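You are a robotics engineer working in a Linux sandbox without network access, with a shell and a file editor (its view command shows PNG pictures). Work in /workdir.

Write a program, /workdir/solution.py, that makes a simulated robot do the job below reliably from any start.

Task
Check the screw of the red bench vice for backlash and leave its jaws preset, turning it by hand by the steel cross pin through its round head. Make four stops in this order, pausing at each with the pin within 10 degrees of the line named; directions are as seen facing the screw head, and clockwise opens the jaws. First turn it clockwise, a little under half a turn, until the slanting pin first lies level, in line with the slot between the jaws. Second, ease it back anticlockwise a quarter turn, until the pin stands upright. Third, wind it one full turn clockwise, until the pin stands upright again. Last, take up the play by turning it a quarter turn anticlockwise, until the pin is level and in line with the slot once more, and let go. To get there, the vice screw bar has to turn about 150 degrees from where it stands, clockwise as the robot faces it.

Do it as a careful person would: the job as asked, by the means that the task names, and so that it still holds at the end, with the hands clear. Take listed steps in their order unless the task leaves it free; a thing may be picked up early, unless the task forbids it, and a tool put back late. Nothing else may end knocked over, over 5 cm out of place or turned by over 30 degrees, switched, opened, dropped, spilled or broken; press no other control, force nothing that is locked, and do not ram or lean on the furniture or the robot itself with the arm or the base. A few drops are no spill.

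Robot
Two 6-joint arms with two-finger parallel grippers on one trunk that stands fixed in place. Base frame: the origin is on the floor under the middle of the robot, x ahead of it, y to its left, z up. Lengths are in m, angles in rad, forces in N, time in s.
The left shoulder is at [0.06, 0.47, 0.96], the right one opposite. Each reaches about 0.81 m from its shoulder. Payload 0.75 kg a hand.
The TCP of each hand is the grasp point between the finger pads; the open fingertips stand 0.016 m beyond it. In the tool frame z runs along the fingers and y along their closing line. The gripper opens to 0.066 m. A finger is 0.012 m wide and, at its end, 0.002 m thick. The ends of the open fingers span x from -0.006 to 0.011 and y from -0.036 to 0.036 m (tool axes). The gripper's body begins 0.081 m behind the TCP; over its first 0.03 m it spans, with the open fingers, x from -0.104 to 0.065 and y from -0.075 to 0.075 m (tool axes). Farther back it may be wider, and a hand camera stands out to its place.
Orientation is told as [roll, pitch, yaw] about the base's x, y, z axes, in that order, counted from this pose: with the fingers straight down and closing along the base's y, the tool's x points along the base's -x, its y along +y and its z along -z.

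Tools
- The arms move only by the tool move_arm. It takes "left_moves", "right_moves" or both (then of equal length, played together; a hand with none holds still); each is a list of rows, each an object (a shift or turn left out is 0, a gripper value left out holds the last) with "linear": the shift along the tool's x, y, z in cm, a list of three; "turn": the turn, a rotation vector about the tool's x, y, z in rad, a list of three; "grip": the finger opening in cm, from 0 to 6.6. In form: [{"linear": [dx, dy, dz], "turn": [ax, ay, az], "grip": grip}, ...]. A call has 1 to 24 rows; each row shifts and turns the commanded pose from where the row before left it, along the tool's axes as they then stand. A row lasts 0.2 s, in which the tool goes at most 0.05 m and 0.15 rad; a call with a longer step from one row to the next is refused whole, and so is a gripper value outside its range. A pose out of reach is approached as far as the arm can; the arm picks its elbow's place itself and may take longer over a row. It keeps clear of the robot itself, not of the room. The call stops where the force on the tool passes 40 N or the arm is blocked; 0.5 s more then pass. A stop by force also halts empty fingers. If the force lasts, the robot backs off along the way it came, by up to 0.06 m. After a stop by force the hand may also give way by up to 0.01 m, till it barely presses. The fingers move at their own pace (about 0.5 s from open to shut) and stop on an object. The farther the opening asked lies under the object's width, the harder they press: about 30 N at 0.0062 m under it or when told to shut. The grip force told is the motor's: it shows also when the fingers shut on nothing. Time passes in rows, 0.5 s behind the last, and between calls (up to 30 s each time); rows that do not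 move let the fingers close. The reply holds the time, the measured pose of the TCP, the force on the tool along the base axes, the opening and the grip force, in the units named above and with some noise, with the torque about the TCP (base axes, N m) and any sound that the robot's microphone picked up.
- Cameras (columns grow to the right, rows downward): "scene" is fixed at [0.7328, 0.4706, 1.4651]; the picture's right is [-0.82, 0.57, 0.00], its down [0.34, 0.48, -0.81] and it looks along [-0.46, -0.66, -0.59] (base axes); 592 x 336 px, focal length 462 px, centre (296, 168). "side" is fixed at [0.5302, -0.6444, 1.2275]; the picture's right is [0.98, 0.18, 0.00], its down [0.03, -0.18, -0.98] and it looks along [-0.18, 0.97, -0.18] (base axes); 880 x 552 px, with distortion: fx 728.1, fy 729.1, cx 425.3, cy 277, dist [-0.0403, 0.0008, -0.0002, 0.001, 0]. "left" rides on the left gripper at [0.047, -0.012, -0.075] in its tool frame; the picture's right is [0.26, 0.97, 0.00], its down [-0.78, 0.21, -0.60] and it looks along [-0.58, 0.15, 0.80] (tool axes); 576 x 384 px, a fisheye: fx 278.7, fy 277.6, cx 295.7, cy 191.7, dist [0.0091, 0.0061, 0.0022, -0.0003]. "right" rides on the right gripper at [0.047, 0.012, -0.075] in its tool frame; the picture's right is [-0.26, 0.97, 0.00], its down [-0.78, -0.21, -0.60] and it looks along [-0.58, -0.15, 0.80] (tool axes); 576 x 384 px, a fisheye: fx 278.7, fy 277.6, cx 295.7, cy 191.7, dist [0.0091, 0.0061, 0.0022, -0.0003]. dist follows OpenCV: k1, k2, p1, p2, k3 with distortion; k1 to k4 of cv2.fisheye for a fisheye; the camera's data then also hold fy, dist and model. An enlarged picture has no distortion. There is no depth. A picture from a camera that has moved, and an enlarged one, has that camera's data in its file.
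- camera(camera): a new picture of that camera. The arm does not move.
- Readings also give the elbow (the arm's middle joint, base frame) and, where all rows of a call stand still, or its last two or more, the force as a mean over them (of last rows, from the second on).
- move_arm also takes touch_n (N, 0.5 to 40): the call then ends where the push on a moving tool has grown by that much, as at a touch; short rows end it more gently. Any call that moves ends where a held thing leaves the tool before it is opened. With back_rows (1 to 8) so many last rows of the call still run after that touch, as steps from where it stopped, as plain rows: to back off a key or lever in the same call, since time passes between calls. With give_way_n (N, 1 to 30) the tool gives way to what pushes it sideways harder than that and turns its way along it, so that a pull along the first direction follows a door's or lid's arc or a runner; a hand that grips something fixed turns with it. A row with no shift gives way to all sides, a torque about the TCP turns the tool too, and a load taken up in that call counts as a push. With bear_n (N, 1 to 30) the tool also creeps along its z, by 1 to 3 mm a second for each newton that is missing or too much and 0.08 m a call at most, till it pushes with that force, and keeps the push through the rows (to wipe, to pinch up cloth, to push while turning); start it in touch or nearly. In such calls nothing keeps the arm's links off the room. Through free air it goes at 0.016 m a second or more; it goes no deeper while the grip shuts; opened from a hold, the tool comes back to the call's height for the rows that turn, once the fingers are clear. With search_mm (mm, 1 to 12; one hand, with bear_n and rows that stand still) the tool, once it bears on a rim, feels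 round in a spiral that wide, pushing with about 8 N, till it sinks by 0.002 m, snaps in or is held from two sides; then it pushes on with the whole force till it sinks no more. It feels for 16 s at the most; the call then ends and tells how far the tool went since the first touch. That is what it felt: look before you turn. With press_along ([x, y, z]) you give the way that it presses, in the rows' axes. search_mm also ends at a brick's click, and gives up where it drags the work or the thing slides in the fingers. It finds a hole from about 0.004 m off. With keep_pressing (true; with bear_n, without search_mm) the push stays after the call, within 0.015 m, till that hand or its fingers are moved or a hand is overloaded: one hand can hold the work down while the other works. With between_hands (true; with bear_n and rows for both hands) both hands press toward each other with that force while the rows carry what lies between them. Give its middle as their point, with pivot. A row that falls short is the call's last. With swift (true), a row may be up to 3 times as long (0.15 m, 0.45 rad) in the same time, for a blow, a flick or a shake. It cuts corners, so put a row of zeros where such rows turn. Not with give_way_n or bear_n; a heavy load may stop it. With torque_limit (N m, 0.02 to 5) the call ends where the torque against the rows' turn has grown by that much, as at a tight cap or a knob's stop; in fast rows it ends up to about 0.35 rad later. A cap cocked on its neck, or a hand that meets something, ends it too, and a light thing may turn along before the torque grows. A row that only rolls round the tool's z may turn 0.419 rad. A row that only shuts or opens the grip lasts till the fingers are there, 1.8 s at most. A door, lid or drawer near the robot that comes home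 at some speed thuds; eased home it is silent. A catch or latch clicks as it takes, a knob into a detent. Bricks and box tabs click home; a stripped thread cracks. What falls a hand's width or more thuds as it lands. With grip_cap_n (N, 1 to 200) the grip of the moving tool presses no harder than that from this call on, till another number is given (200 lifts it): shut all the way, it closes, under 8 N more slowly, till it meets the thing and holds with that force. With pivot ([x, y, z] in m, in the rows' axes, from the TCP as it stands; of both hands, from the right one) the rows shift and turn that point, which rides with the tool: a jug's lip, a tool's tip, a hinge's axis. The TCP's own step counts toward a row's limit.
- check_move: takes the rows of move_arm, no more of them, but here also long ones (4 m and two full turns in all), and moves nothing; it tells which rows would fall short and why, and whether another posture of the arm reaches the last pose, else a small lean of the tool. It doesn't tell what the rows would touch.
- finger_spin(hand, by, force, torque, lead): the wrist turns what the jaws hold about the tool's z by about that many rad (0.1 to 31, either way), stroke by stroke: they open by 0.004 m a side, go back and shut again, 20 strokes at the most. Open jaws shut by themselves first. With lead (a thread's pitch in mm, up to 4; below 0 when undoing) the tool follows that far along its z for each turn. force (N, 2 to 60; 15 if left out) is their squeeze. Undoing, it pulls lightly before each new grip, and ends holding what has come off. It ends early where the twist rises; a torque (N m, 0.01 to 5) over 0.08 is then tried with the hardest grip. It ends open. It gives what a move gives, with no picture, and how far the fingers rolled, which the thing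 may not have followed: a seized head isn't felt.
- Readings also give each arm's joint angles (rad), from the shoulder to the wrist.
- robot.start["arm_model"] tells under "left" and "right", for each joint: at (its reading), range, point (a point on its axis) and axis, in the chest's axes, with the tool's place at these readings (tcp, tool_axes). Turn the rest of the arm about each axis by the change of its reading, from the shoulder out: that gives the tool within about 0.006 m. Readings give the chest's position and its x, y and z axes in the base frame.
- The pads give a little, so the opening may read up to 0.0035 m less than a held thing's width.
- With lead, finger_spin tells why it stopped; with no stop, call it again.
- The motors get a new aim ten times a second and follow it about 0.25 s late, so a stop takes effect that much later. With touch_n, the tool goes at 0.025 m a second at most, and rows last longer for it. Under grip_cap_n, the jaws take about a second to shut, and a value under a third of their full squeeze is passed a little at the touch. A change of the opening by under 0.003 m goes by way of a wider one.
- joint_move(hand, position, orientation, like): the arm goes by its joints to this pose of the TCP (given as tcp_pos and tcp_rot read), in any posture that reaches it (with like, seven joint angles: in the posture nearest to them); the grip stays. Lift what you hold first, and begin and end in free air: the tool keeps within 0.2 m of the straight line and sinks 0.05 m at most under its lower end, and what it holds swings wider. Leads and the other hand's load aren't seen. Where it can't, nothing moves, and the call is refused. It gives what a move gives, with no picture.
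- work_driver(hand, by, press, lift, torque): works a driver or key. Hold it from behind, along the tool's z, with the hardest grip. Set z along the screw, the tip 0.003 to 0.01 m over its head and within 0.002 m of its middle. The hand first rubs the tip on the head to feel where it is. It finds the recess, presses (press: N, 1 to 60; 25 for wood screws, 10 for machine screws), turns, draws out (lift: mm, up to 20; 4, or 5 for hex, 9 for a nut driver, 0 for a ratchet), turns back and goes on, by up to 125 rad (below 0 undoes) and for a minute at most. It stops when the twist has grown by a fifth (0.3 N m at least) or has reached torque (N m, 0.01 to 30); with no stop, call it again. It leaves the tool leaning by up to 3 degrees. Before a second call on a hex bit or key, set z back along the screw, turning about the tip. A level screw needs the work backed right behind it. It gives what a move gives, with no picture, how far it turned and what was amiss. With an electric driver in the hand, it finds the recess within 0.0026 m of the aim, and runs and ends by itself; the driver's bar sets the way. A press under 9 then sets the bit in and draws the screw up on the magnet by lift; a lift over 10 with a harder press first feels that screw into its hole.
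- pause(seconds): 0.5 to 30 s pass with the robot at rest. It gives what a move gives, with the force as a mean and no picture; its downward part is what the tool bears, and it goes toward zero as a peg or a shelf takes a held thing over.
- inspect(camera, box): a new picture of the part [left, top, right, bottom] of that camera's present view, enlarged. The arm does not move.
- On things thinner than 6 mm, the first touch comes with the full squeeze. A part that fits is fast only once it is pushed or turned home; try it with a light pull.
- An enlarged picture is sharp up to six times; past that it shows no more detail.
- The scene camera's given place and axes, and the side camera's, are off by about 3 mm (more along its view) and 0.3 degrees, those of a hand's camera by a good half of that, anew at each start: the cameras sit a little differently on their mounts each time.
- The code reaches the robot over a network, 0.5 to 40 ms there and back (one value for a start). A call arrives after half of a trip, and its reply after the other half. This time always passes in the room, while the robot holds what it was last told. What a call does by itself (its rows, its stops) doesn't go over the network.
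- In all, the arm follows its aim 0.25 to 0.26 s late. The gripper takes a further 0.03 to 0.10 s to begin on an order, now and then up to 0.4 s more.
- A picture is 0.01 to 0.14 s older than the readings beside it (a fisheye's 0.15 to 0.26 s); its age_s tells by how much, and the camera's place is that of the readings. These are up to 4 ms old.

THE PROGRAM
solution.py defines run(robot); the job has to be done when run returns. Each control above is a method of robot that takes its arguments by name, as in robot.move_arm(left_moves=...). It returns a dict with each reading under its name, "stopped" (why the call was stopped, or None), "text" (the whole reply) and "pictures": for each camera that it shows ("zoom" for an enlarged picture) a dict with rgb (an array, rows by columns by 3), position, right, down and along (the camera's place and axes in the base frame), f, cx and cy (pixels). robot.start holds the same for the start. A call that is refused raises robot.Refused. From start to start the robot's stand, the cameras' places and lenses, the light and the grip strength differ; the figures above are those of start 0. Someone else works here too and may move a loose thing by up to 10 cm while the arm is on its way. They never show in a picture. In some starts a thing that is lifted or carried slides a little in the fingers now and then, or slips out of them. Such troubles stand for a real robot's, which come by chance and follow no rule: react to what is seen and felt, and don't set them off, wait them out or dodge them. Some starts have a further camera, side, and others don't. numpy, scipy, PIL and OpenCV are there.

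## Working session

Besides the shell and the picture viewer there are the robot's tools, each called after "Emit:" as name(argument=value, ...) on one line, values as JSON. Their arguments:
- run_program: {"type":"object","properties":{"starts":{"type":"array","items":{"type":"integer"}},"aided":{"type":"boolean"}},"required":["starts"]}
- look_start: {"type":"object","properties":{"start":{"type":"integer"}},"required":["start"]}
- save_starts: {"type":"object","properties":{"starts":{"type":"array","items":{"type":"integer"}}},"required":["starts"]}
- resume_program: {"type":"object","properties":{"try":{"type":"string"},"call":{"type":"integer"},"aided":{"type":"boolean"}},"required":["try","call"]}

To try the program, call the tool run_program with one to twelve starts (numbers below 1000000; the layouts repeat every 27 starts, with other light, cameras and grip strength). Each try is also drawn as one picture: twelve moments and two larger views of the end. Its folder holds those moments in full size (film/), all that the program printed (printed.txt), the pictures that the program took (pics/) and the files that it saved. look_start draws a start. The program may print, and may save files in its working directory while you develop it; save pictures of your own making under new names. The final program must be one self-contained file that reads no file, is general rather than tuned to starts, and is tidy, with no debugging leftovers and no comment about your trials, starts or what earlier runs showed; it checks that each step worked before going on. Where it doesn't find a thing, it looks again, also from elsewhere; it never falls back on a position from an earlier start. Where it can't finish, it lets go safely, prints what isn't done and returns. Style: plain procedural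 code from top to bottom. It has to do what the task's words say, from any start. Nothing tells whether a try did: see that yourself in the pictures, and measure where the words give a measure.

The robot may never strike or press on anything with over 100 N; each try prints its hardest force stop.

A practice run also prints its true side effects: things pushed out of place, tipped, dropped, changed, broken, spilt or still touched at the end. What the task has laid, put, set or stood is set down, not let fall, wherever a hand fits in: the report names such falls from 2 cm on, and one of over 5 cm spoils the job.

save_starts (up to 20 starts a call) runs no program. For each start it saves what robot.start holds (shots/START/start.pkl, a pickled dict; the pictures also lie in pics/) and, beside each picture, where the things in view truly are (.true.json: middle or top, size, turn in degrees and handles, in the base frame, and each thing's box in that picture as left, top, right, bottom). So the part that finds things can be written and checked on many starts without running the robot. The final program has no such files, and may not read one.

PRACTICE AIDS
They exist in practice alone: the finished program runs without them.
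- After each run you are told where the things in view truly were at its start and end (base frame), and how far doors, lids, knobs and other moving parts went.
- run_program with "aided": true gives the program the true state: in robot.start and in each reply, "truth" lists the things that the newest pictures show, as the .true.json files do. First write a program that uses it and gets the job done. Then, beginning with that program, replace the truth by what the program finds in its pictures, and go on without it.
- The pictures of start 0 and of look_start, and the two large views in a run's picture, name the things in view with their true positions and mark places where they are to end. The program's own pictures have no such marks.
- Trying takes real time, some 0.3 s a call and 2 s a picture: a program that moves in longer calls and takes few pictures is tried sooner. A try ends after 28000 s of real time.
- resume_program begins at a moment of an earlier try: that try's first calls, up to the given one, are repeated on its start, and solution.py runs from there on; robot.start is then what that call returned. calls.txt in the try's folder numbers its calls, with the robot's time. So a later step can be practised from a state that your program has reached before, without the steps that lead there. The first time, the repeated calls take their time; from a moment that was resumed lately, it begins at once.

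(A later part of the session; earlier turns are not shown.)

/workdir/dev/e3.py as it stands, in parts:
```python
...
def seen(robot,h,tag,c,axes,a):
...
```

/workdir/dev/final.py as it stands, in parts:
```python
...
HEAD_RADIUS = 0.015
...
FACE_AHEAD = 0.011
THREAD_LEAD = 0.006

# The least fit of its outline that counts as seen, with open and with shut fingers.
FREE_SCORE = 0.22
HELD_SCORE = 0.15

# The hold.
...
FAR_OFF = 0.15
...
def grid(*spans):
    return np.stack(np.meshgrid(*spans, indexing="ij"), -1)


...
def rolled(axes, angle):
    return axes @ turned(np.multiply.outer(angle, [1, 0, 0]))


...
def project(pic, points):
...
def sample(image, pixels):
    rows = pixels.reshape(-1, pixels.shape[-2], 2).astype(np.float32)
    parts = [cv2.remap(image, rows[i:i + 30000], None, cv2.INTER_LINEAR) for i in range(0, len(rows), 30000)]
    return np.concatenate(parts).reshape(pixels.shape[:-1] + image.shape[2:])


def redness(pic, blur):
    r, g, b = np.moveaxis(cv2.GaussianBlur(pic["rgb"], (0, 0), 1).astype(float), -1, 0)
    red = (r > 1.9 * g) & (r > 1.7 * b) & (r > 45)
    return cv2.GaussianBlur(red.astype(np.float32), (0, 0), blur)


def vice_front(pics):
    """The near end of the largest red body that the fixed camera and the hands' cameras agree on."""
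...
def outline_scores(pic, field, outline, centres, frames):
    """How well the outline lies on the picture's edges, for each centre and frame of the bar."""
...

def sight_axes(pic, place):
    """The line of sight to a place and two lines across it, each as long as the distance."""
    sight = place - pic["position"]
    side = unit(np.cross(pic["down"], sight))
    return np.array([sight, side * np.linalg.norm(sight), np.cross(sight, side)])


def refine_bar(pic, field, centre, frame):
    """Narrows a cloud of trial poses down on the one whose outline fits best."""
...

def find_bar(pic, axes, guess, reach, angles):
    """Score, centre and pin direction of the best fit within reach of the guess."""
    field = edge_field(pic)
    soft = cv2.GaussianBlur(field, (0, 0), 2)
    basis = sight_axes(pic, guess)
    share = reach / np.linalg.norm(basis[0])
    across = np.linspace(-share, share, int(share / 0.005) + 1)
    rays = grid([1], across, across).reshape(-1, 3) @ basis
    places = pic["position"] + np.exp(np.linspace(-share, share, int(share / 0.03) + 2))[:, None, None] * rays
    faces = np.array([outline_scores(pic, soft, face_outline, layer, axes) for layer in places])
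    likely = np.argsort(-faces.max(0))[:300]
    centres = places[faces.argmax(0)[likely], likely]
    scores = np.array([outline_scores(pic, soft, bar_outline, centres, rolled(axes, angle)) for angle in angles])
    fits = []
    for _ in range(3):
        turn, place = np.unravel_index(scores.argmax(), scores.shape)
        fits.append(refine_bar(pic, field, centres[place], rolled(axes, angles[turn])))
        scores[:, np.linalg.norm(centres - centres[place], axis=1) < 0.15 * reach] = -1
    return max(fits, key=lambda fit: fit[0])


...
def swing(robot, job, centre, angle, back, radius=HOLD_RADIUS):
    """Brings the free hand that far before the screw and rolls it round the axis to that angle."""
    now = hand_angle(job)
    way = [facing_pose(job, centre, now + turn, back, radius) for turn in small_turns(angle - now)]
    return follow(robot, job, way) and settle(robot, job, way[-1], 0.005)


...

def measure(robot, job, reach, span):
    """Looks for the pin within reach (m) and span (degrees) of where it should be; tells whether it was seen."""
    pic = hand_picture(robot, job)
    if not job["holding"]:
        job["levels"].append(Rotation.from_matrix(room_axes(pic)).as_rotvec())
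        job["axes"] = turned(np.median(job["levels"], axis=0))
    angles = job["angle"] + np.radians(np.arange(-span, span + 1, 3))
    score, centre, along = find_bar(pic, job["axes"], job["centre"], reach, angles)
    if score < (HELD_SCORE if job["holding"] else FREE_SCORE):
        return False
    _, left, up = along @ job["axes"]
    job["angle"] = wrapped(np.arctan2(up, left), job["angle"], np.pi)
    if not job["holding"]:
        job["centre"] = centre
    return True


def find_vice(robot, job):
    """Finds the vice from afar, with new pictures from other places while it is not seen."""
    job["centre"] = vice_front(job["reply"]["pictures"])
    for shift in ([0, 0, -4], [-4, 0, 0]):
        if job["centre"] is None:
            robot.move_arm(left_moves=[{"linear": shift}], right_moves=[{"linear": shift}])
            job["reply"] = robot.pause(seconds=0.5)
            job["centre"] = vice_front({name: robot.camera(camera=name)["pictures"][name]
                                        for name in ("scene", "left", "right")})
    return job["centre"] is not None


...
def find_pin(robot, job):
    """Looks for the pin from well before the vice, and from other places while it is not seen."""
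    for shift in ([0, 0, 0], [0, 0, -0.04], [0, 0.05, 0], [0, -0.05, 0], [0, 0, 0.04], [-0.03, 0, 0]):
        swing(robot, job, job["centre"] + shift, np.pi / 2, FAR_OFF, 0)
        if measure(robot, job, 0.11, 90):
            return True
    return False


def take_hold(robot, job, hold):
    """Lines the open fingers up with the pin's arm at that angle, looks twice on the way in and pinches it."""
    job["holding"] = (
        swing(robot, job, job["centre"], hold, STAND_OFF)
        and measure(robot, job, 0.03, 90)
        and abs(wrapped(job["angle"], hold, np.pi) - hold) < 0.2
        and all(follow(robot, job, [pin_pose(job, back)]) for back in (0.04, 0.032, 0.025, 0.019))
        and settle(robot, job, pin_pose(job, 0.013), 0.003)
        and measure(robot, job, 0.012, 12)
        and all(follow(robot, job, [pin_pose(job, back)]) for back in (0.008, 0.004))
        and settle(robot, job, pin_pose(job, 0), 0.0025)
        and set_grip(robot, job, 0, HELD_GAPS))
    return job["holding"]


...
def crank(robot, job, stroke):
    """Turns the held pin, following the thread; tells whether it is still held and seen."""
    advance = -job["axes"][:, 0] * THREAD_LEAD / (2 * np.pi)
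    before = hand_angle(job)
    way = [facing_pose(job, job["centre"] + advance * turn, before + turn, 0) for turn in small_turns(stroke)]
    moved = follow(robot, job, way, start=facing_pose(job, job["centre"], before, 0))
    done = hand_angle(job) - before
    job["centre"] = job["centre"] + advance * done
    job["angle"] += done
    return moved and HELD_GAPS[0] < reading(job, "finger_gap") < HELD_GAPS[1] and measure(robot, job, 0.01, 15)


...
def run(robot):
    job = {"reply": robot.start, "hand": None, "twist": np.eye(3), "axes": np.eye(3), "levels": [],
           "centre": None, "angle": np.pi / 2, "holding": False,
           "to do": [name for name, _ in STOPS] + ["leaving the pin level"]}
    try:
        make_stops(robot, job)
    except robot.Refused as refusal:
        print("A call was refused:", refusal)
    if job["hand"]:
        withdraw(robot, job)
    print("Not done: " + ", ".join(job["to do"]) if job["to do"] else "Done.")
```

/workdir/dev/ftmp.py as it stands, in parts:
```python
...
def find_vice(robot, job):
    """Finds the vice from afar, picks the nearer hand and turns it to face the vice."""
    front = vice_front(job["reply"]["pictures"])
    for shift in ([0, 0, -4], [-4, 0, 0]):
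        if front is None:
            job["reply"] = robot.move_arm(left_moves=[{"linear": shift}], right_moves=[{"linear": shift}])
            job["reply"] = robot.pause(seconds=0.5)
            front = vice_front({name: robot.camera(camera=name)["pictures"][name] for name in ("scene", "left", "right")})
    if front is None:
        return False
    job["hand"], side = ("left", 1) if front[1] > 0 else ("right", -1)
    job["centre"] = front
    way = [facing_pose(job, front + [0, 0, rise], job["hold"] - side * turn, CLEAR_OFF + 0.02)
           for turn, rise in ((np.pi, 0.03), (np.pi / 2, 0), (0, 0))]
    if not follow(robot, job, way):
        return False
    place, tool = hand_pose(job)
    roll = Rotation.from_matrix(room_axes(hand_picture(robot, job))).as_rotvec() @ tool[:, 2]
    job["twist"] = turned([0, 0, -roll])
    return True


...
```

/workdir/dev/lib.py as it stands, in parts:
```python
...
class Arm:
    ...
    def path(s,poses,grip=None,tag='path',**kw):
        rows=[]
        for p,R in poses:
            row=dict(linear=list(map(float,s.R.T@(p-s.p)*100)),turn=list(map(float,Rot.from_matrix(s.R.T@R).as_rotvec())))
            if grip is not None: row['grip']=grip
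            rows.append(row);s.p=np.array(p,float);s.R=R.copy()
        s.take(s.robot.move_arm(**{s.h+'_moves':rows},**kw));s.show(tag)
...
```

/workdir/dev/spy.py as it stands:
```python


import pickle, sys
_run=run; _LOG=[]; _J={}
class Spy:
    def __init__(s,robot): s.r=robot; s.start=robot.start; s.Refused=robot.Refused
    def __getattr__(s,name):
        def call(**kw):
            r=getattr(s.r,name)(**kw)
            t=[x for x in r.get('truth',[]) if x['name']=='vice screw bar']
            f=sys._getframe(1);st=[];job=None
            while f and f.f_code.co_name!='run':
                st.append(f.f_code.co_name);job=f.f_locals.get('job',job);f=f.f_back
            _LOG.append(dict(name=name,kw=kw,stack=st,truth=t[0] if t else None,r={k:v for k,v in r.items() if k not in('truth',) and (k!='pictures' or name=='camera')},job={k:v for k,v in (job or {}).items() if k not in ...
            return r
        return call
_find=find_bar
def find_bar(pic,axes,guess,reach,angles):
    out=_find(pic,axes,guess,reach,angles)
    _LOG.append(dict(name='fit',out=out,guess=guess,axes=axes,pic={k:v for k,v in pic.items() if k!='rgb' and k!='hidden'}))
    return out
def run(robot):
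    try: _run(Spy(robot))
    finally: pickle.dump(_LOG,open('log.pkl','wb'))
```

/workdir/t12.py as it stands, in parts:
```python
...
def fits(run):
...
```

```bash
cd /workdir && cat > t14.py <<'EOF'
import sys,pickle,numpy as np,cv2,time,glob,json,itertools
sys.path.insert(0,'dev')
from final import *
np.set_printoptions(precision=0,suppress=True,linewidth=200,floatmode='fixed',sign=' ')
places = grid(np.arange(0.4, 1.0, 0.015), np.arange(-0.5, 0.5, 0.015), np.arange(0.6, 1.3, 0.015))
res={}
for n in list(range(27))+list(range(200,240)):
    S=pickle.load(open(f'shots/{n}/start.pkl','rb'));pics=S['pictures']
    T=[t for t in json.load(open(f'shots/{n}/pics/000_scene.true.json'))['things'] if t['name']=='vice screw bar']
    c=np.array(T[0]['handles'][0])
    px={h:project(pics[h],places) for h in ('scene','left','right')}
    sc=sample(redness(pics['scene'],2),px['scene'])
    for blur in (4,10,16):
        hv=[sample(redness(pics[h],blur),px[h]) for h in ('left','right')]
        for floor in (0.03,0.1):
            votes=ndimage.gaussian_filter((0.01+sc)*(floor+hv[0])*(floor+hv[1]),2)
            for thr in (0.15,0.3,0.5):
                bodies,_=ndimage.label(votes>thr*votes.max());m=bodies==bodies.flat[votes.argmax()]
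                body=places[m]
                res.setdefault((blur,floor,thr,0),[]).append([*(np.array([body[:,0].min(),*body[:,1:].mean(0)])-c)*1000,votes.max()*1000])
                res.setdefault((blur,floor,thr,1),[]).append([*(np.array([body[:,0].min(),*np.average(body[:,1:],0,votes[m])])-c)*1000,votes.max()*1000])
for k,E in res.items(): print(k,np.mean(E,0),np.std(E,0),np.min(E,0),np.max(E,0))
EOF
python3 t14.py; python3 tr.py runs/013_start208 | grep -v '^      fit' | awk '{print}' | grep -n -i -B4 -A3 'force\|stop' | cut -c1-220
```

```text
(4, 0.03, 0.15, 0) [   4.    0.   10.  450.] [  15.   15.   22.  204.] [-11. -35. -59.  96.] [  49.   34.   53.  771.]
(4, 0.03, 0.15, 1) [  4.  -0.   9. 450.] [  15.   15.   23.  204.] [-11. -35. -55.  96.] [  49.   32.   53.  771.]
(4, 0.03, 0.3, 0) [ 25.  -0.   9. 450.] [  27.   15.   23.  204.] [-11. -36. -54.  96.] [  94.   32.   53.  771.]
(4, 0.03, 0.3, 1) [ 25.  -0.   9. 450.] [  27.   15.   24.  204.] [-11. -35. -52.  96.] [  94.   30.   53.  771.]
(4, 0.03, 0.5, 0) [ 63.  -1.   7. 450.] [  40.   16.   25.  204.] [  4. -42. -50.  96.] [ 124.   25.   53.  771.]
(4, 0.03, 0.5, 1) [ 63.  -1.   7. 450.] [  40.   16.   25.  204.] [  4. -42. -49.  96.] [ 124.   25.   53.  771.]
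(4, 0.1, 0.15, 0) [  2.  -0.  10. 523.] [  14.   15.   22.  233.] [-11. -35. -60. 113.] [  49.   34.   52.  885.]
(4, 0.1, 0.15, 1) [  2.  -0.   9. 523.] [  14.   15.   23.  233.] [-11. -35. -56. 113.] [  49.   32.   52.  885.]
(4, 0.1, 0.3, 0) [ 23.  -0.   9. 523.] [  23.   15.   23.  233.] [-11. -35. -55. 113.] [  79.   32.   53.  885.]
(4, 0.1, 0.3, 1) [ 23.  -1.   9. 523.] [  23.   15.   23.  233.] [-11. -35. -53. 113.] [  79.   30.   53.  885.]
(4, 0.1, 0.5, 0) [ 62.  -2.   7. 523.] [  41.   16.   25.  233.] [  4. -42. -50. 113.] [ 124.   25.   54.  885.]
(4, 0.1, 0.5, 1) [ 62.  -2.   7. 523.] [  41.   16.   25.  233.] [  4. -42. -49. 113.] [ 124.   25.   54.  885.]
(10, 0.03, 0.15, 0) [  3.  -0.  10. 382.] [  15.   15.   22.  174.] [-11. -35. -60.  83.] [  49.   34.   52.  675.]
(10, 0.03, 0.15, 1) [  3.  -0.  10. 382.] [  15.   15.   23.  174.] [-11. -35. -54.  83.] [  49.   32.   52.  675.]
(10, 0.03, 0.3, 0) [ 25.  -0.   9. 382.] [  26.   15.   23.  174.] [-11. -35. -52.  83.] [  94.   31.   53.  675.]
(10, 0.03, 0.3, 1) [ 25.  -0.   9. 382.] [  26.   14.   23.  174.] [-11. -35. -50.  83.] [  94.   30.   53.  675.]
(10, 0.03, 0.5, 0) [ 62.  -1.   7. 382.] [  40.   15.   24.  174.] [  4. -39. -46.  83.] [ 124.   25.   52.  675.]
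(10, 0.03, 0.5, 1) [ 62.  -1.   7. 382.] [  40.   15.   24.  174.] [  4. -39. -46.  83.] [ 124.   25.   52.  675.]
(10, 0.1, 0.15, 0) [  1.  -1.  10. 450.] [  13.   15.   22.  201.] [-11. -34. -63. 100.] [  49.   34.   51.  782.]
(10, 0.1, 0.15, 1) [  1.  -1.  10. 450.] [  13.   15.   22.  201.] [-11. -34. -56. 100.] [  49.   32.   51.  782.]
(10, 0.1, 0.3, 0) [ 22.  -1.   9. 450.] [  22.   14.   23.  201.] [-11. -35. -54. 100.] [  79.   32.   52.  782.]
(10, 0.1, 0.3, 1) [ 22.  -1.   9. 450.] [  22.   14.   23.  201.] [-11. -34. -51. 100.] [  79.   30.   52.  782.]
(10, 0.1, 0.5, 0) [ 59.  -1.   8. 450.] [  41.   14.   24.  201.] [  4. -34. -47. 100.] [ 124.   25.   52.  782.]
(10, 0.1, 0.5, 1) [ 59.  -1.   8. 450.] [  41.   14.   24.  201.] [  4. -34. -46. 100.] [ 124.   24.   52.  782.]
(16, 0.03, 0.15, 0) [  1.  -0.  11. 287.] [  13.   15.   22.  130.] [-11. -34. -64.  66.] [  49.   34.   51.  519.]
(16, 0.03, 0.15, 1) [  1.  -1.  10. 287.] [  13.   14.   22.  130.] [-11. -34. -57.  66.] [  49.   32.   51.  519.]
(16, 0.03, 0.3, 0) [ 22.  -1.  10. 287.] [  22.   14.   23.  130.] [-11. -34. -53.  66.] [  94.   30.   52.  519.]
(16, 0.03, 0.3, 1) [ 22.  -1.   9. 287.] [  22.   14.   23.  130.] [-11. -34. -50.  66.] [  94.   29.   52.  519.]
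(16, 0.03, 0.5, 0) [ 58.  -1.   8. 287.] [  42.   14.   24.  130.] [  4. -34. -46.  66.] [ 124.   25.   52.  519.]
(16, 0.03, 0.5, 1) [ 58.  -1.   8. 287.] [  42.   14.   24.  130.] [  4. -34. -46.  66.] [ 124.   25.   52.  519.]
(16, 0.1, 0.15, 0) [ -0.  -1.  10. 347.] [  12.   15.   22.  153.] [-26. -34. -67.  81.] [  34.   34.   50.  613.]
(16, 0.1, 0.15, 1) [ -0.  -1.  10. 347.] [  12.   15.   22.  153.] [-26. -33. -60.  81.] [  34.   32.   50.  613.]
(16, 0.1, 0.3, 0) [ 19.  -1.  10. 347.] [  19.   14.   23.  153.] [-11. -33. -56.  81.] [  79.   32.   50.  613.]
(16, 0.1, 0.3, 1) [ 19.  -1.   9. 347.] [  19.   14.   23.  153.] [-11. -33. -53.  81.] [  79.   30.   51.  613.]
(16, 0.1, 0.5, 0) [ 55.  -1.   9. 347.] [  42.   14.   24.  153.] [  4. -33. -47.  81.] [ 124.   26.   52.  613.]
(16, 0.1, 0.5, 1) [ 55.  -1.   9. 347.] [  42.   14.   24.  153.] [  4. -33. -46.  81.] [ 124.   25.   52.  613.]
25-29  43.5 hand_picture/measure/crank off [ 3.7 -2.8  5.0] roll 172.5 F 19 gap 8.3/22 1614.0 
26-31  45.4 crank                      off [ 3.3 -2.4  5.0] roll 178.3 F 12 gap 8.3/22 1619.8 
27-32  46.4 hand_picture/measure/crank off [ 3.2 -2.3  5.0] roll 178.4 F 4 gap 8.3/22 1619.9 
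28-34  50.1                            off [ 3.3 -2.3  4.9] roll 178.4 F 3 gap 8.3/23 1619.9 
29:35  52.2 crank                      off [ 5.5 -3.8  1.1] roll 134.6 F 19 gap 8.3/22 1573.9 stopped in row 8 (left hand): the force on the tool passed its limit at 40 N (the readings
30-36  53.3 set_grip/let_go/look_again off [ 4.8 -4.7  2.7] roll 135.0 F 17 gap 65.4/0 1574.1 
31-37  54.0 let_go/look_again          off [-3.4 -8.9  9.7] roll 135.6 F 32 gap 65.4/0 1574.1 
32-38  54.8 let_go/look_again          off [-5.5 -3.6  3.1] roll 135.3 F 36 gap 65.4/0 1574.1 
```

```bash
cd /workdir && cp dev/final.py dev/final_a.py && python3 - <<'EOF'
s=open('dev/final.py').read()
def rep(a,b,n=1):
    global s
    assert s.count(a)==n,(a,s.count(a))
    s=s.replace(a,b)
rep('''THREAD_LEAD = 0.006

# The least fit of its outline that counts as seen, with open and with shut fingers.
FREE_SCORE = 0.22
HELD_SCORE = 0.15
''','''JAW_BEHIND = 0.03
THREAD_LEAD = 0.006

# Ways to look for the bar: how far from where it should be (m, degrees), then the least
# fit of its outline and the least share of red round its head that count as seen.
WIDE_LOOK = (0.11, 90, 0.28, 0.2)
NEAR_LOOK = (0.03, 90, 0.22, 0.2)
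CLOSE_LOOK = (0.012, 12, 0.22, 0.0)
HELD_LOOK = (0.01, 15, 0.15, 0.0)
''')
rep('''def sight_axes(pic, place):''','''def red_round_head(pic, axes, centres):
    """The share of red where the jaw would show round the head, for each centre of the bar."""
    ring = rolled(axes, np.radians(np.arange(0, 360, 15)))[:, :, 1]
    points = centres[..., None, :] + JAW_BEHIND * axes[:, 0] + 1.6 * HEAD_RADIUS * ring
    return sample(redness(pic, 1), project(pic, points)).mean(-1)


def sight_axes(pic, place):''')
rep('''def find_bar(pic, axes, guess, reach, angles):
    """Score, centre and pin direction of the best fit within reach of the guess."""''','''def find_bar(pic, axes, guess, reach, angles, least_red):
    """Score, centre and pin direction of the best fit within reach of the guess that has red round its head."""''')
rep('''    faces = np.array([outline_scores(pic, soft, face_outline, layer, axes) for layer in places])
''','''    faces = np.array([outline_scores(pic, soft, face_outline, layer, axes)
                      - (red_round_head(pic, axes, layer) < least_red) for layer in places])
''')
rep('''        fits.append(refine_bar(pic, field, centres[place], rolled(axes, angles[turn])))
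''','''        score, centre, along = refine_bar(pic, field, centres[place], rolled(axes, angles[turn]))
        fits.append((score if red_round_head(pic, axes, centre) >= least_red else 0, centre, along))
''')
rep('''def measure(robot, job, reach, span):
    """Looks for the pin within reach (m) and span (degrees) of where it should be; tells whether it was seen."""
    pic''','''def measure(robot, job, look):
    """Looks for the pin near where it should be and notes its place and angle; tells whether it was seen."""
    reach, span, least_score, least_red = look
    pic''')
rep('''job["centre"], reach, angles)
    if score < (HELD_SCORE if job["holding"] else FREE_SCORE):''','''job["centre"], reach, angles, least_red)
    if score < least_score:''')
rep('measure(robot, job, 0.11, 90)','measure(robot, job, WIDE_LOOK)')
rep('measure(robot, job, 0.03, 90)','measure(robot, job, NEAR_LOOK)',2)
rep('measure(robot, job, 0.012, 12)','measure(robot, job, CLOSE_LOOK)')
rep('measure(robot, job, 0.01, 15)','measure(robot, job, HELD_LOOK)')
rep('''    job["centre"] = vice_front(job["reply"]["pictures"])
    for shift in ([0, 0, -4], [-4, 0, 0]):
        if job["centre"] is None:
            robot.move_arm(left_moves=[{"linear": shift}], right_moves=[{"linear": shift}])
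            job["reply"] = robot.pause(seconds=0.5)
            job["centre"] = vice_front({name: robot.camera(camera=name)["pictures"][name]
                                        for name in ("scene", "left", "right")})
    return job["centre"] is not None''','''    front = vice_front(job["reply"]["pictures"])
    for shift in ([0, 0, -4], [-4, 0, 0]):
        if front is None:
            robot.move_arm(left_moves=[{"linear": shift}], right_moves=[{"linear": shift}])
            job["reply"] = robot.pause(seconds=0.5)
            front = vice_front({name: robot.camera(camera=name)["pictures"][name]
                                for name in ("scene", "left", "right")})
    job["front"] = job["centre"] = front
    return front is not None''')
rep('''    for shift in ([0, 0, 0], [0, 0, -0.04], [0, 0.05, 0], [0, -0.05, 0], [0, 0, 0.04], [-0.03, 0, 0]):
        swing(robot, job, job["centre"] + shift, np.pi / 2, FAR_OFF, 0)
''','''    for shift in ([0, 0, 0], [0, 0, 0.05], [0, 0, -0.04], [0, 0.05, 0], [0, -0.05, 0], [-0.04, 0, 0.1]):
        job["centre"] = job["front"] + shift
        swing(robot, job, job["centre"], np.pi / 2, FAR_OFF, 0)
''')
rep('''           "centre": None, "angle"''','''           "front": None, "centre": None, "angle"''')
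open('dev/final.py','w').write(s)
p=open('dev/spy.py').read().replace('reach,angles)','reach,angles,least_red)')
open('dev/spy.py','w').write(p)
EOF
diff dev/final_a.py dev/final.py; python3 - <<'EOF'
import sys,time,numpy as np
sys.path.insert(0,'/workdir/dev');sys.path.insert(0,'/workdir')
import os;os.chdir('/workdir')
from final import *
from t12 import fits
for run,ks in (('runs/013_start238',(0,1,2,3)),('runs/013_start208',(0,1,2)),('runs/013_start235',(0,1))):
    F=fits(run)
    for k in ks:
        f=F[k];t=time.time();far=f['stack'][2]=='find_pin'
        o=find_bar(f['pic'],f['axes'],f['guess'],0.11 if far else 0.03,np.radians(np.arange(0,181,3)),0.2)
        print(run,k,f['stack'][2],'%.2f -> %.2f'%(f['out'][0],o[0]),np.round((o[1]-f['out'][1])*1000,1),'%.1fs'%(time.time()-t))
EOF
```

```text
30a31
> JAW_BEHIND = 0.03
33,35c34,39
< # The least fit of its outline that counts as seen, with open and with shut fingers.
< FREE_SCORE = 0.22
< HELD_SCORE = 0.15
---
> # Ways to look for the bar: how far from where it should be (m, degrees), then the least
> # fit of its outline and the least share of red round its head that count as seen.
> WIDE_LOOK = (0.11, 90, 0.28, 0.2)
> NEAR_LOOK = (0.03, 90, 0.22, 0.2)
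> CLOSE_LOOK = (0.012, 12, 0.22, 0.0)
> HELD_LOOK = (0.01, 15, 0.15, 0.0)
234a239,245
> def red_round_head(pic, axes, centres):
>     """The share of red where the jaw would show round the head, for each centre of the bar."""
>     ring = rolled(axes, np.radians(np.arange(0, 360, 15)))[:, :, 1]
>     points = centres[..., None, :] + JAW_BEHIND * axes[:, 0] + 1.6 * HEAD_RADIUS * ring
>     return sample(redness(pic, 1), project(pic, points)).mean(-1)
> 
> 
258,259c269,270
< def find_bar(pic, axes, guess, reach, angles):
<     """Score, centre and pin direction of the best fit within reach of the guess."""
---
> def find_bar(pic, axes, guess, reach, angles, least_red):
>     """Score, centre and pin direction of the best fit within reach of the guess that has red round its head."""
267c278,279
<     faces = np.array([outline_scores(pic, soft, face_outline, layer, axes) for layer in places])
---
>     faces = np.array([outline_scores(pic, soft, face_outline, layer, axes)
>                       - (red_round_head(pic, axes, layer) < least_red) for layer in places])
274c286,287
<         fits.append(refine_bar(pic, field, centres[place], rolled(axes, angles[turn])))
---
>         score, centre, along = refine_bar(pic, field, centres[place], rolled(axes, angles[turn]))
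>         fits.append((score if red_round_head(pic, axes, centre) >= least_red else 0, centre, along))
374,375c387,389
< def measure(robot, job, reach, span):
<     """Looks for the pin within reach (m) and span (degrees) of where it should be; tells whether it was seen."""
---
> def measure(robot, job, look):
>     """Looks for the pin near where it should be and notes its place and angle; tells whether it was seen."""
>     reach, span, least_score, least_red = look
381,382c395,396
<     score, centre, along = find_bar(pic, job["axes"], job["centre"], reach, angles)
<     if score < (HELD_SCORE if job["holding"] else FREE_SCORE):
---
>     score, centre, along = find_bar(pic, job["axes"], job["centre"], reach, angles, least_red)
>     if score < least_score:
393c407
<     job["centre"] = vice_front(job["reply"]["pictures"])
---
>     front = vice_front(job["reply"]["pictures"])
395c409
<         if job["centre"] is None:
---
>         if front is None:
398,400c412,415
<             job["centre"] = vice_front({name: robot.camera(camera=name)["pictures"][name]
<                                         for name in ("scene", "left", "right")})
<     return job["centre"] is not None
---
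>             front = vice_front({name: robot.camera(camera=name)["pictures"][name]
>                                 for name in ("scene", "left", "right")})
>     job["front"] = job["centre"] = front
>     return front is not None
421,423c436,439
<     for shift in ([0, 0, 0], [0, 0, -0.04], [0, 0.05, 0], [0, -0.05, 0], [0, 0, 0.04], [-0.03, 0, 0]):
<         swing(robot, job, job["centre"] + shift, np.pi / 2, FAR_OFF, 0)
<         if measure(robot, job, 0.11, 90):
---
>     for shift in ([0, 0, 0], [0, 0, 0.05], [0, 0, -0.04], [0, 0.05, 0], [0, -0.05, 0], [-0.04, 0, 0.1]):
>         job["centre"] = job["front"] + shift
>         swing(robot, job, job["centre"], np.pi / 2, FAR_OFF, 0)
>         if measure(robot, job, WIDE_LOOK):
432c448
<         and measure(robot, job, 0.03, 90)
---
>         and measure(robot, job, NEAR_LOOK)
436c452
<         and measure(robot, job, 0.012, 12)
---
>         and measure(robot, job, CLOSE_LOOK)
464c480
<     return moved and HELD_GAPS[0] < reading(job, "finger_gap") < HELD_GAPS[1] and measure(robot, job, 0.01, 15)
---
>     return moved and HELD_GAPS[0] < reading(job, "finger_gap") < HELD_GAPS[1] and measure(robot, job, HELD_LOOK)
482c498
<     return let_go(robot, job) and (measure(robot, job, 0.03, 90) or find_pin(robot, job))
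---
>     return let_go(robot, job) and (measure(robot, job, NEAR_LOOK) or find_pin(robot, job))
537c553
<            "centre": None, "angle": np.pi / 2, "holding": False,
---
>            "front": None, "centre": None, "angle": np.pi / 2, "holding": False,
runs/013_start238 0 find_pin 0.20 -> 0.21 [50.4 65.4  8. ] 3.0s
runs/013_start238 1 find_pin 0.31 -> 0.17 [  12.9 -182.4   38.9] 3.0s
runs/013_start238 2 look_again 0.25 -> 0.00 [ 0.  0. -0.] 1.2s
runs/013_start238 3 look_again 0.27 -> 0.00 [-0.1 -0.   0.1] 1.2s
runs/013_start208 0 find_pin 0.31 -> 0.31 [0. 0. 0.] 2.9s
runs/013_start208 1 take_hold 0.44 -> 0.44 [0. 0. 0.] 1.3s
runs/013_start208 2 take_hold 0.40 -> 0.40 [ 0. -0. -0.] 1.5s
runs/013_start235 0 find_pin 0.35 -> 0.35 [0. 0. 0.] 3.0s
runs/013_start235 1 take_hold 0.43 -> 0.43 [-0.  0.  0.] 1.2s
```

```bash
cd /workdir && python3 - <<'EOF'
import pickle
modes={201:'low',202:'high',203:'side',204:'deepside',205:'none1',206:'noheld',207:'blind',209:'none3'}
keys={round(float(pickle.load(open(f'shots/{n}/start.pkl','rb'))['pictures']['scene']['position'][0]),4):m for n,m in modes.items()}
open('dev/stress.py','w').write('''

_KEYS=%r
_M={'n':0}
_front=vice_front
def vice_front(pics):
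    if 'mode' not in _M:
        x=float(pics['scene']['position'][0]);k=min(_KEYS,key=lambda k:abs(k-x))
        _M['mode']=_KEYS[k] if abs(k-x)<2e-4 else None
        print('mode',_M['mode'])
    p=_front(pics);m=_M['mode'];_M['n']+=1
    print('front',p)
    if m=='none1' and _M['n']==1: return None
    if m=='none3' and _M['n']<=2: return None
    return p+{'low':[0,0,-0.12],'high':[0,0,0.07],'side':[0,-0.09,0],'deepside':[0.04,0.08,0]}.get(m,[0,0,0])
_measure=measure
def measure(robot,job,look):
    m=_M['mode']
    if m=='noheld' and job['holding']: return False
    if m=='blind' and len(job['to do'])<5: return False
    ok=_measure(robot,job,look)
    if not ok: print('not seen',look)
    return ok
'''%keys)
EOF
cat dev/final.py dev/spy.py dev/stress.py > solution.py
```

```text
(no output)
```

Emit:
run_program(starts=[238,201,202,203,204,205,206,207,209], aided=true)

```text
start 238: the program ran to its end; ended at 141 s after 103 calls; force stops 0; side effects: none; picture: runs/014_start238/film.png
truly, at the start (base frame, m): vice screw bar middle [0.578, -0.07, 0.946], turned to 1470.0 degrees (shut 0.0, open 200.0); vice jaw middle [0.653, -0.07, 0.97], slid to 0.0245 (shut 0.0, open 0.08)
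truly, at the end (base frame, m): vice screw bar middle [0.573, -0.07, 0.946], turned to 1799.7 degrees (shut 0.0, open 200.0); vice jaw middle [0.648, -0.07, 0.97], slid to 0.03 (shut 0.0, open 0.08); gauge power button middle [0.743, -0.315, 0.964], slid to -0.0 (shut 0.0, open 0.002)
truly, parts that move: vice screw bar turns from 0 (shut) to 200 (open) degrees: 1470 at the start, 1470 to 1889.9 on the way, 1799.7 at the end; vice jaw slides from 0 (shut) to 80 (open) mm: 24.5 at the start, 24.5 to 31.5 on the way, 30 at the end; gauge power button slides from 0 (shut) to 2 (open) mm: -0 at the start, -0 to -0 on the way, -0 at the end; left bench drawer slides from 0 (shut) to 415 (open) mm: 0 at the start, 0 to 0 on the way, 0 at the end
mode None
front [ 0.565      -0.04949096  0.88312084]
not seen (0.11, 90, 0.28, 0.2)
first stop (level): +0.5 degrees off the line
second stop (upright): -0.2 degrees off the line
third stop (upright): +0.1 degrees off the line
last stop (level): -0.3 degrees off the line
let go: -0.1 degrees off the line
Done.

start 201: the program ran to its end; ended at 166 s after 126 calls; force stops 0; side effects: none; picture: runs/014_start201/film.png
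truly, at the start (base frame, m): vice screw bar middle [0.578, 0.03, 0.946], turned to 1470.0 degrees (shut 0.0, open 200.0); vice jaw middle [0.653, 0.03, 0.97], slid to 0.0245 (shut 0.0, open 0.08)
truly, at the end (base frame, m): vice screw bar middle [0.573, 0.03, 0.946], turned to 1800.5 degrees (shut 0.0, open 200.0); vice jaw middle [0.648, 0.03, 0.97], slid to 0.03 (shut 0.0, open 0.08); gauge power button middle [0.743, -0.215, 0.964], slid to -0.0 (shut 0.0, open 0.002)
truly, parts that move: vice screw bar turns from 0 (shut) to 200 (open) degrees: 1470 at the start, 1468.7 to 1890.7 on the way, 1800.5 at the end; vice jaw slides from 0 (shut) to 80 (open) mm: 24.5 at the start, 24.5 to 31.5 on the way, 30 at the end; gauge power button slides from 0 (shut) to 2 (open) mm: -0 at the start, -0 to -0 on the way, -0 at the end; left bench drawer slides from 0 (shut) to 415 (open) mm: 0 at the start, 0 to 0 on the way, 0 at the end
mode low
front [0.565      0.04426452 0.97474042]
not seen (0.11, 90, 0.28, 0.2)
first stop (level): +0.4 degrees off the line
second stop (upright): -0.2 degrees off the line
third stop (upright): +0.2 degrees off the line
last stop (level): +0.7 degrees off the line
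let go: +0.7 degrees off the line
Done.

start 202: the program ran to its end; ended at 130 s after 96 calls; force stops 0; side effects: none; picture: runs/014_start202/film.png
truly, at the start (base frame, m): vice screw bar middle [0.578, -0.02, 0.946], turned to 1470.0 degrees (shut 0.0, open 200.0); vice jaw middle [0.653, -0.02, 0.97], slid to 0.0245 (shut 0.0, open 0.08)
truly, at the end (base frame, m): vice screw bar middle [0.573, -0.02, 0.946], turned to 1800.1 degrees (shut 0.0, open 200.0); vice jaw middle [0.648, -0.02, 0.97], slid to 0.03 (shut 0.0, open 0.08); gauge power button middle [0.743, -0.265, 0.964], slid to -0.0 (shut 0.0, open 0.002)
truly, parts that move: vice screw bar turns from 0 (shut) to 200 (open) degrees: 1470 at the start, 1470 to 1891 on the way, 1800.1 at the end; vice jaw slides from 0 (shut) to 80 (open) mm: 24.5 at the start, 24.5 to 31.5 on the way, 30 at the end; gauge power button slides from 0 (shut) to 2 (open) mm: -0 at the start, -0 to -0 on the way, -0 at the end; left bench drawer slides from 0 (shut) to 415 (open) mm: 0 at the start, 0 to 0 on the way, 0 at the end
mode high
front [ 0.565      -0.0218456   0.97599517]
first stop (level): +1.3 degrees off the line
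second stop (upright): +0.1 degrees off the line
third stop (upright): +0.1 degrees off the line
last stop (level): -0.3 degrees off the line
let go: -0.3 degrees off the line
Done.

start 203: the program ran to its end; ended at 132 s after 94 calls; force stops 0; side effects: none; picture: runs/014_start203/film.png
truly, at the start (base frame, m): vice screw bar middle [0.578, -0.07, 0.946], turned to 1470.0 degrees (shut 0.0, open 200.0); vice jaw middle [0.653, -0.07, 0.97], slid to 0.0245 (shut 0.0, open 0.08)
truly, at the end (base frame, m): vice screw bar middle [0.573, -0.07, 0.946], turned to 1800.8 degrees (shut 0.0, open 200.0); vice jaw middle [0.648, -0.07, 0.97], slid to 0.03 (shut 0.0, open 0.08); gauge power button middle [0.743, -0.315, 0.964], slid to -0.0 (shut 0.0, open 0.002)
truly, parts that move: vice screw bar turns from 0 (shut) to 200 (open) degrees: 1470 at the start, 1469.2 to 1889.6 on the way, 1800.8 at the end; vice jaw slides from 0 (shut) to 80 (open) mm: 24.5 at the start, 24.5 to 31.5 on the way, 30 at the end; gauge power button slides from 0 (shut) to 2 (open) mm: -0 at the start, -0 to -0 on the way, -0 at the end; left bench drawer slides from 0 (shut) to 415 (open) mm: 0 at the start, 0 to 0 on the way, 0 at the end
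mode side
front [ 0.58       -0.08082677  0.92799213]
first stop (level): +1.7 degrees off the line
second stop (upright): -0.3 degrees off the line
third stop (upright): -0.8 degrees off the line
last stop (level): +1.1 degrees off the line
let go: +0.9 degrees off the line
Done.

start 204: the program ran to its end; ended at 183 s after 137 calls; force stops 0; side effects: none; picture: runs/014_start204/film.png
truly, at the start (base frame, m): vice screw bar middle [0.578, 0.03, 0.946], turned to 1470.0 degrees (shut 0.0, open 200.0); vice jaw middle [0.653, 0.03, 0.97], slid to 0.0245 (shut 0.0, open 0.08)
truly, at the end (base frame, m): vice screw bar middle [0.573, 0.03, 0.946], turned to 1798.9 degrees (shut 0.0, open 200.0); vice jaw middle [0.648, 0.03, 0.97], slid to 0.03 (shut 0.0, open 0.08); gauge power button middle [0.743, -0.215, 0.964], slid to -0.0 (shut 0.0, open 0.002)
truly, parts that move: vice screw bar turns from 0 (shut) to 200 (open) degrees: 1470 at the start, 1469.2 to 1890.5 on the way, 1798.9 at the end; vice jaw slides from 0 (shut) to 80 (open) mm: 24.5 at the start, 24.5 to 31.5 on the way, 30 at the end; gauge power button slides from 0 (shut) to 2 (open) mm: -0 at the start, -0 to -0 on the way, -0 at the end; left bench drawer slides from 0 (shut) to 415 (open) mm: 0 at the start, 0 to 0 on the way, 0 at the end
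mode deepside
front [0.595      0.04559849 0.95131951]
not seen (0.11, 90, 0.28, 0.2)
not seen (0.11, 90, 0.28, 0.2)
not seen (0.11, 90, 0.28, 0.2)
not seen (0.11, 90, 0.28, 0.2)
first stop (level): +0.0 degrees off the line
second stop (upright): -0.7 degrees off the line
third stop (upright): +0.6 degrees off the line
last stop (level): -0.7 degrees off the line
let go: -0.9 degrees off the line
Done.

start 205: the program ran to its end; ended at 133 s after 101 calls; force stops 0; side effects: none; picture: runs/014_start205/film.png
truly, at the start (base frame, m): vice screw bar middle [0.578, -0.02, 0.946], turned to 1470.0 degrees (shut 0.0, open 200.0); vice jaw middle [0.653, -0.02, 0.97], slid to 0.0245 (shut 0.0, open 0.08)
truly, at the end (base frame, m): vice screw bar middle [0.573, -0.02, 0.946], turned to 1799.4 degrees (shut 0.0, open 200.0); vice jaw middle [0.648, -0.02, 0.97], slid to 0.03 (shut 0.0, open 0.08); gauge power button middle [0.743, -0.265, 0.964], slid to -0.0 (shut 0.0, open 0.002)
truly, parts that move: vice screw bar turns from 0 (shut) to 200 (open) degrees: 1470 at the start, 1468.4 to 1888.7 on the way, 1799.4 at the end; vice jaw slides from 0 (shut) to 80 (open) mm: 24.5 at the start, 24.5 to 31.5 on the way, 30 at the end; gauge power button slides from 0 (shut) to 2 (open) mm: -0 at the start, -0 to -0 on the way, -0 at the end; left bench drawer slides from 0 (shut) to 415 (open) mm: 0 at the start, 0 to 0 on the way, 0 at the end
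mode none1
front [ 0.58       -0.01200565  0.9372693 ]
front [ 0.58       -0.00734489  0.9315146 ]
first stop (level): +0.2 degrees off the line
second stop (upright): -0.9 degrees off the line
third stop (upright): -0.5 degrees off the line
last stop (level): +0.2 degrees off the line
let go: -0.4 degrees off the line
Done.

start 206: the program ran to its end; ended at 318 s after 283 calls; force stops 0; side effects: none; picture: runs/014_start206/film.png
truly, at the start (base frame, m): vice screw bar middle [0.578, -0.07, 0.946], turned to 1470.0 degrees (shut 0.0, open 200.0); vice jaw middle [0.653, -0.07, 0.97], slid to 0.0245 (shut 0.0, open 0.08)
truly, at the end (base frame, m): vice screw bar middle [0.573, -0.07, 0.946], turned to 1801.6 degrees (shut 0.0, open 200.0); vice jaw middle [0.648, -0.07, 0.97], slid to 0.03 (shut 0.0, open 0.08); gauge power button middle [0.743, -0.315, 0.964], slid to -0.0 (shut 0.0, open 0.002)
truly, parts that move: vice screw bar turns from 0 (shut) to 200 (open) degrees: 1470 at the start, 1470 to 1891.9 on the way, 1801.6 at the end; vice jaw slides from 0 (shut) to 80 (open) mm: 24.5 at the start, 24.5 to 31.5 on the way, 30 at the end; gauge power button slides from 0 (shut) to 2 (open) mm: -0 at the start, -0 to -0 on the way, -0 at the end; left bench drawer slides from 0 (shut) to 415 (open) mm: 0 at the start, 0 to 0 on the way, 0 at the end
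mode noheld
front [ 0.58       -0.07500937  0.96226336]
first stop (level): -0.6 degrees off the line
second stop (upright): +0.8 degrees off the line
third stop (upright): +0.7 degrees off the line
last stop (level): +1.6 degrees off the line
let go: +1.7 degrees off the line
Done.

start 207: the program ran to its end; ended at 75 s after 58 calls; force stops 0; side effects: none; picture: runs/014_start207/film.png
truly, at the start (base frame, m): vice screw bar middle [0.578, 0.03, 0.946], turned to 1470.0 degrees (shut 0.0, open 200.0); vice jaw middle [0.653, 0.03, 0.97], slid to 0.0245 (shut 0.0, open 0.08)
truly, at the end (base frame, m): vice screw bar middle [0.577, 0.03, 0.946], turned to 1535.6 degrees (shut 0.0, open 200.0); vice jaw middle [0.652, 0.03, 0.97], slid to 0.0256 (shut 0.0, open 0.08)
truly, parts that move: vice screw bar turns from 0 (shut) to 200 (open) degrees: 1470 at the start, 1469.9 to 1619.7 on the way, 1535.6 at the end; vice jaw slides from 0 (shut) to 80 (open) mm: 24.5 at the start, 24.5 to 27 on the way, 25.6 at the end; gauge power button slides from 0 (shut) to 2 (open) mm: -0 at the start, -0 to -0 on the way, -0 at the end; left bench drawer slides from 0 (shut) to 415 (open) mm: 0 at the start, 0 to 0 on the way, 0 at the end
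mode blind
front [0.58       0.03805556 0.9841358 ]
first stop (level): +0.3 degrees off the line
Not done: second stop (upright), third stop (upright), last stop (level), leaving the pin level

start 209: the program ran to its end; ended at 131 s after 105 calls; force stops 0; side effects: none; picture: runs/014_start209/film.png
truly, at the start (base frame, m): vice screw bar middle [0.578, -0.07, 0.946], turned to 1470.0 degrees (shut 0.0, open 200.0); vice jaw middle [0.653, -0.07, 0.97], slid to 0.0245 (shut 0.0, open 0.08)
truly, at the end (base frame, m): vice screw bar middle [0.573, -0.07, 0.946], turned to 1800.3 degrees (shut 0.0, open 200.0); vice jaw middle [0.648, -0.07, 0.97], slid to 0.03 (shut 0.0, open 0.08); gauge power button middle [0.743, -0.315, 0.964], slid to -0.0 (shut 0.0, open 0.002)
truly, parts that move: vice screw bar turns from 0 (shut) to 200 (open) degrees: 1470 at the start, 1469.7 to 1890.2 on the way, 1800.3 at the end; vice jaw slides from 0 (shut) to 80 (open) mm: 24.5 at the start, 24.5 to 31.5 on the way, 30 at the end; gauge power button slides from 0 (shut) to 2 (open) mm: -0 at the start, -0 to -0 on the way, -0 at the end; left bench drawer slides from 0 (shut) to 415 (open) mm: 0 at the start, 0 to 0 on the way, 0 at the end
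mode none3
front [ 0.58       -0.0884058   0.93733333]
front [ 0.58       -0.08929915  0.93351364]
front [ 0.595      -0.08913254  0.93161638]
first stop (level): +0.6 degrees off the line
second stop (upright): -0.4 degrees off the line
third stop (upright): +0.2 degrees off the line
last stop (level): +0.1 degrees off the line
let go: -0.0 degrees off the line
Done.
```

```bash
cd /workdir && python3 sm.py runs/014_*
```

```text
014_start201     l [ 1.0  0.3  0.7  0.6] end 1800.5 jig 2.1 Ffree 29 Fcrank 20 sc 0.18 0.28 sag 15 push 4 tw 1.4 ax [-0.4  2.2  2.3] grips 3 stop 0 t 166
014_start202     r [ 2.2  0.0  1.0  0.1] end 1800.1 jig 0.5 Ffree 27 Fcrank 13 sc 0.39 0.22 sag 14 push 4 tw 4.2 ax [-0.0 -1.4 -0.4] grips 2 stop 0 t 130
014_start203     r [ 1.6 -0.7 -0.4  0.8] end 1800.8 jig 0.8 Ffree 23 Fcrank 17 sc 0.39 0.27 sag 11 push 3 tw -1.7 ax [ 0.0  1.2 -0.5] grips 2 stop 0 t 132
014_start204     l [-0.4 -1.2  0.5 -1.1] end 1798.9 jig 0.8 Ffree 27 Fcrank 9 sc 0.19 0.27 sag 16 push 7 tw -3.8 ax [ 0.2 -1.9 -2.2] grips 3 stop 0 t 183
014_start205     r [-0.4 -1.5 -1.3 -0.6] end 1799.4 jig 1.6 Ffree 25 Fcrank 25 sc 0.37 0.21 sag 17 push 6 tw -2.0 ax [ 0.7  4.0 -2.7] grips 2 stop 0 t 133
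014_start206     r [-0.6  1.0  0.6  1.6] end 1801.6 jig 1.3 Ffree 24 Fcrank 15 sc 0.34 9.00 sag 13 push 3 tw 2.3 ax [-0.7 -1.4  3.8] grips 9 stop 0 t 318
014_start207     l [1619.7] end 1535.6 jig 0.3 Ffree 25 Fcrank 14 sc 0.35 0.31 sag 12 push 3 tw -0.7 ax [ 0.9 -2.8 -4.1] grips 1 stop 0 t 75
014_start209     r [ 1.2 -0.6  0.2  0.3] end 1800.3 jig 1.0 Ffree 27 Fcrank 14 sc 0.39 0.25 sag 13 push 3 tw -0.8 ax [-0.0  0.2 -0.4] grips 2 stop 0 t 131
014_start238     r [ 0.7  0.0 -0.1 -0.3] end 1799.7 jig 1.1 Ffree 25 Fcrank 12 sc 0.18 0.27 sag 11 push 3 tw 1.1 ax [-0.4  0.2  2.7] grips 2 stop 0 t 141
```

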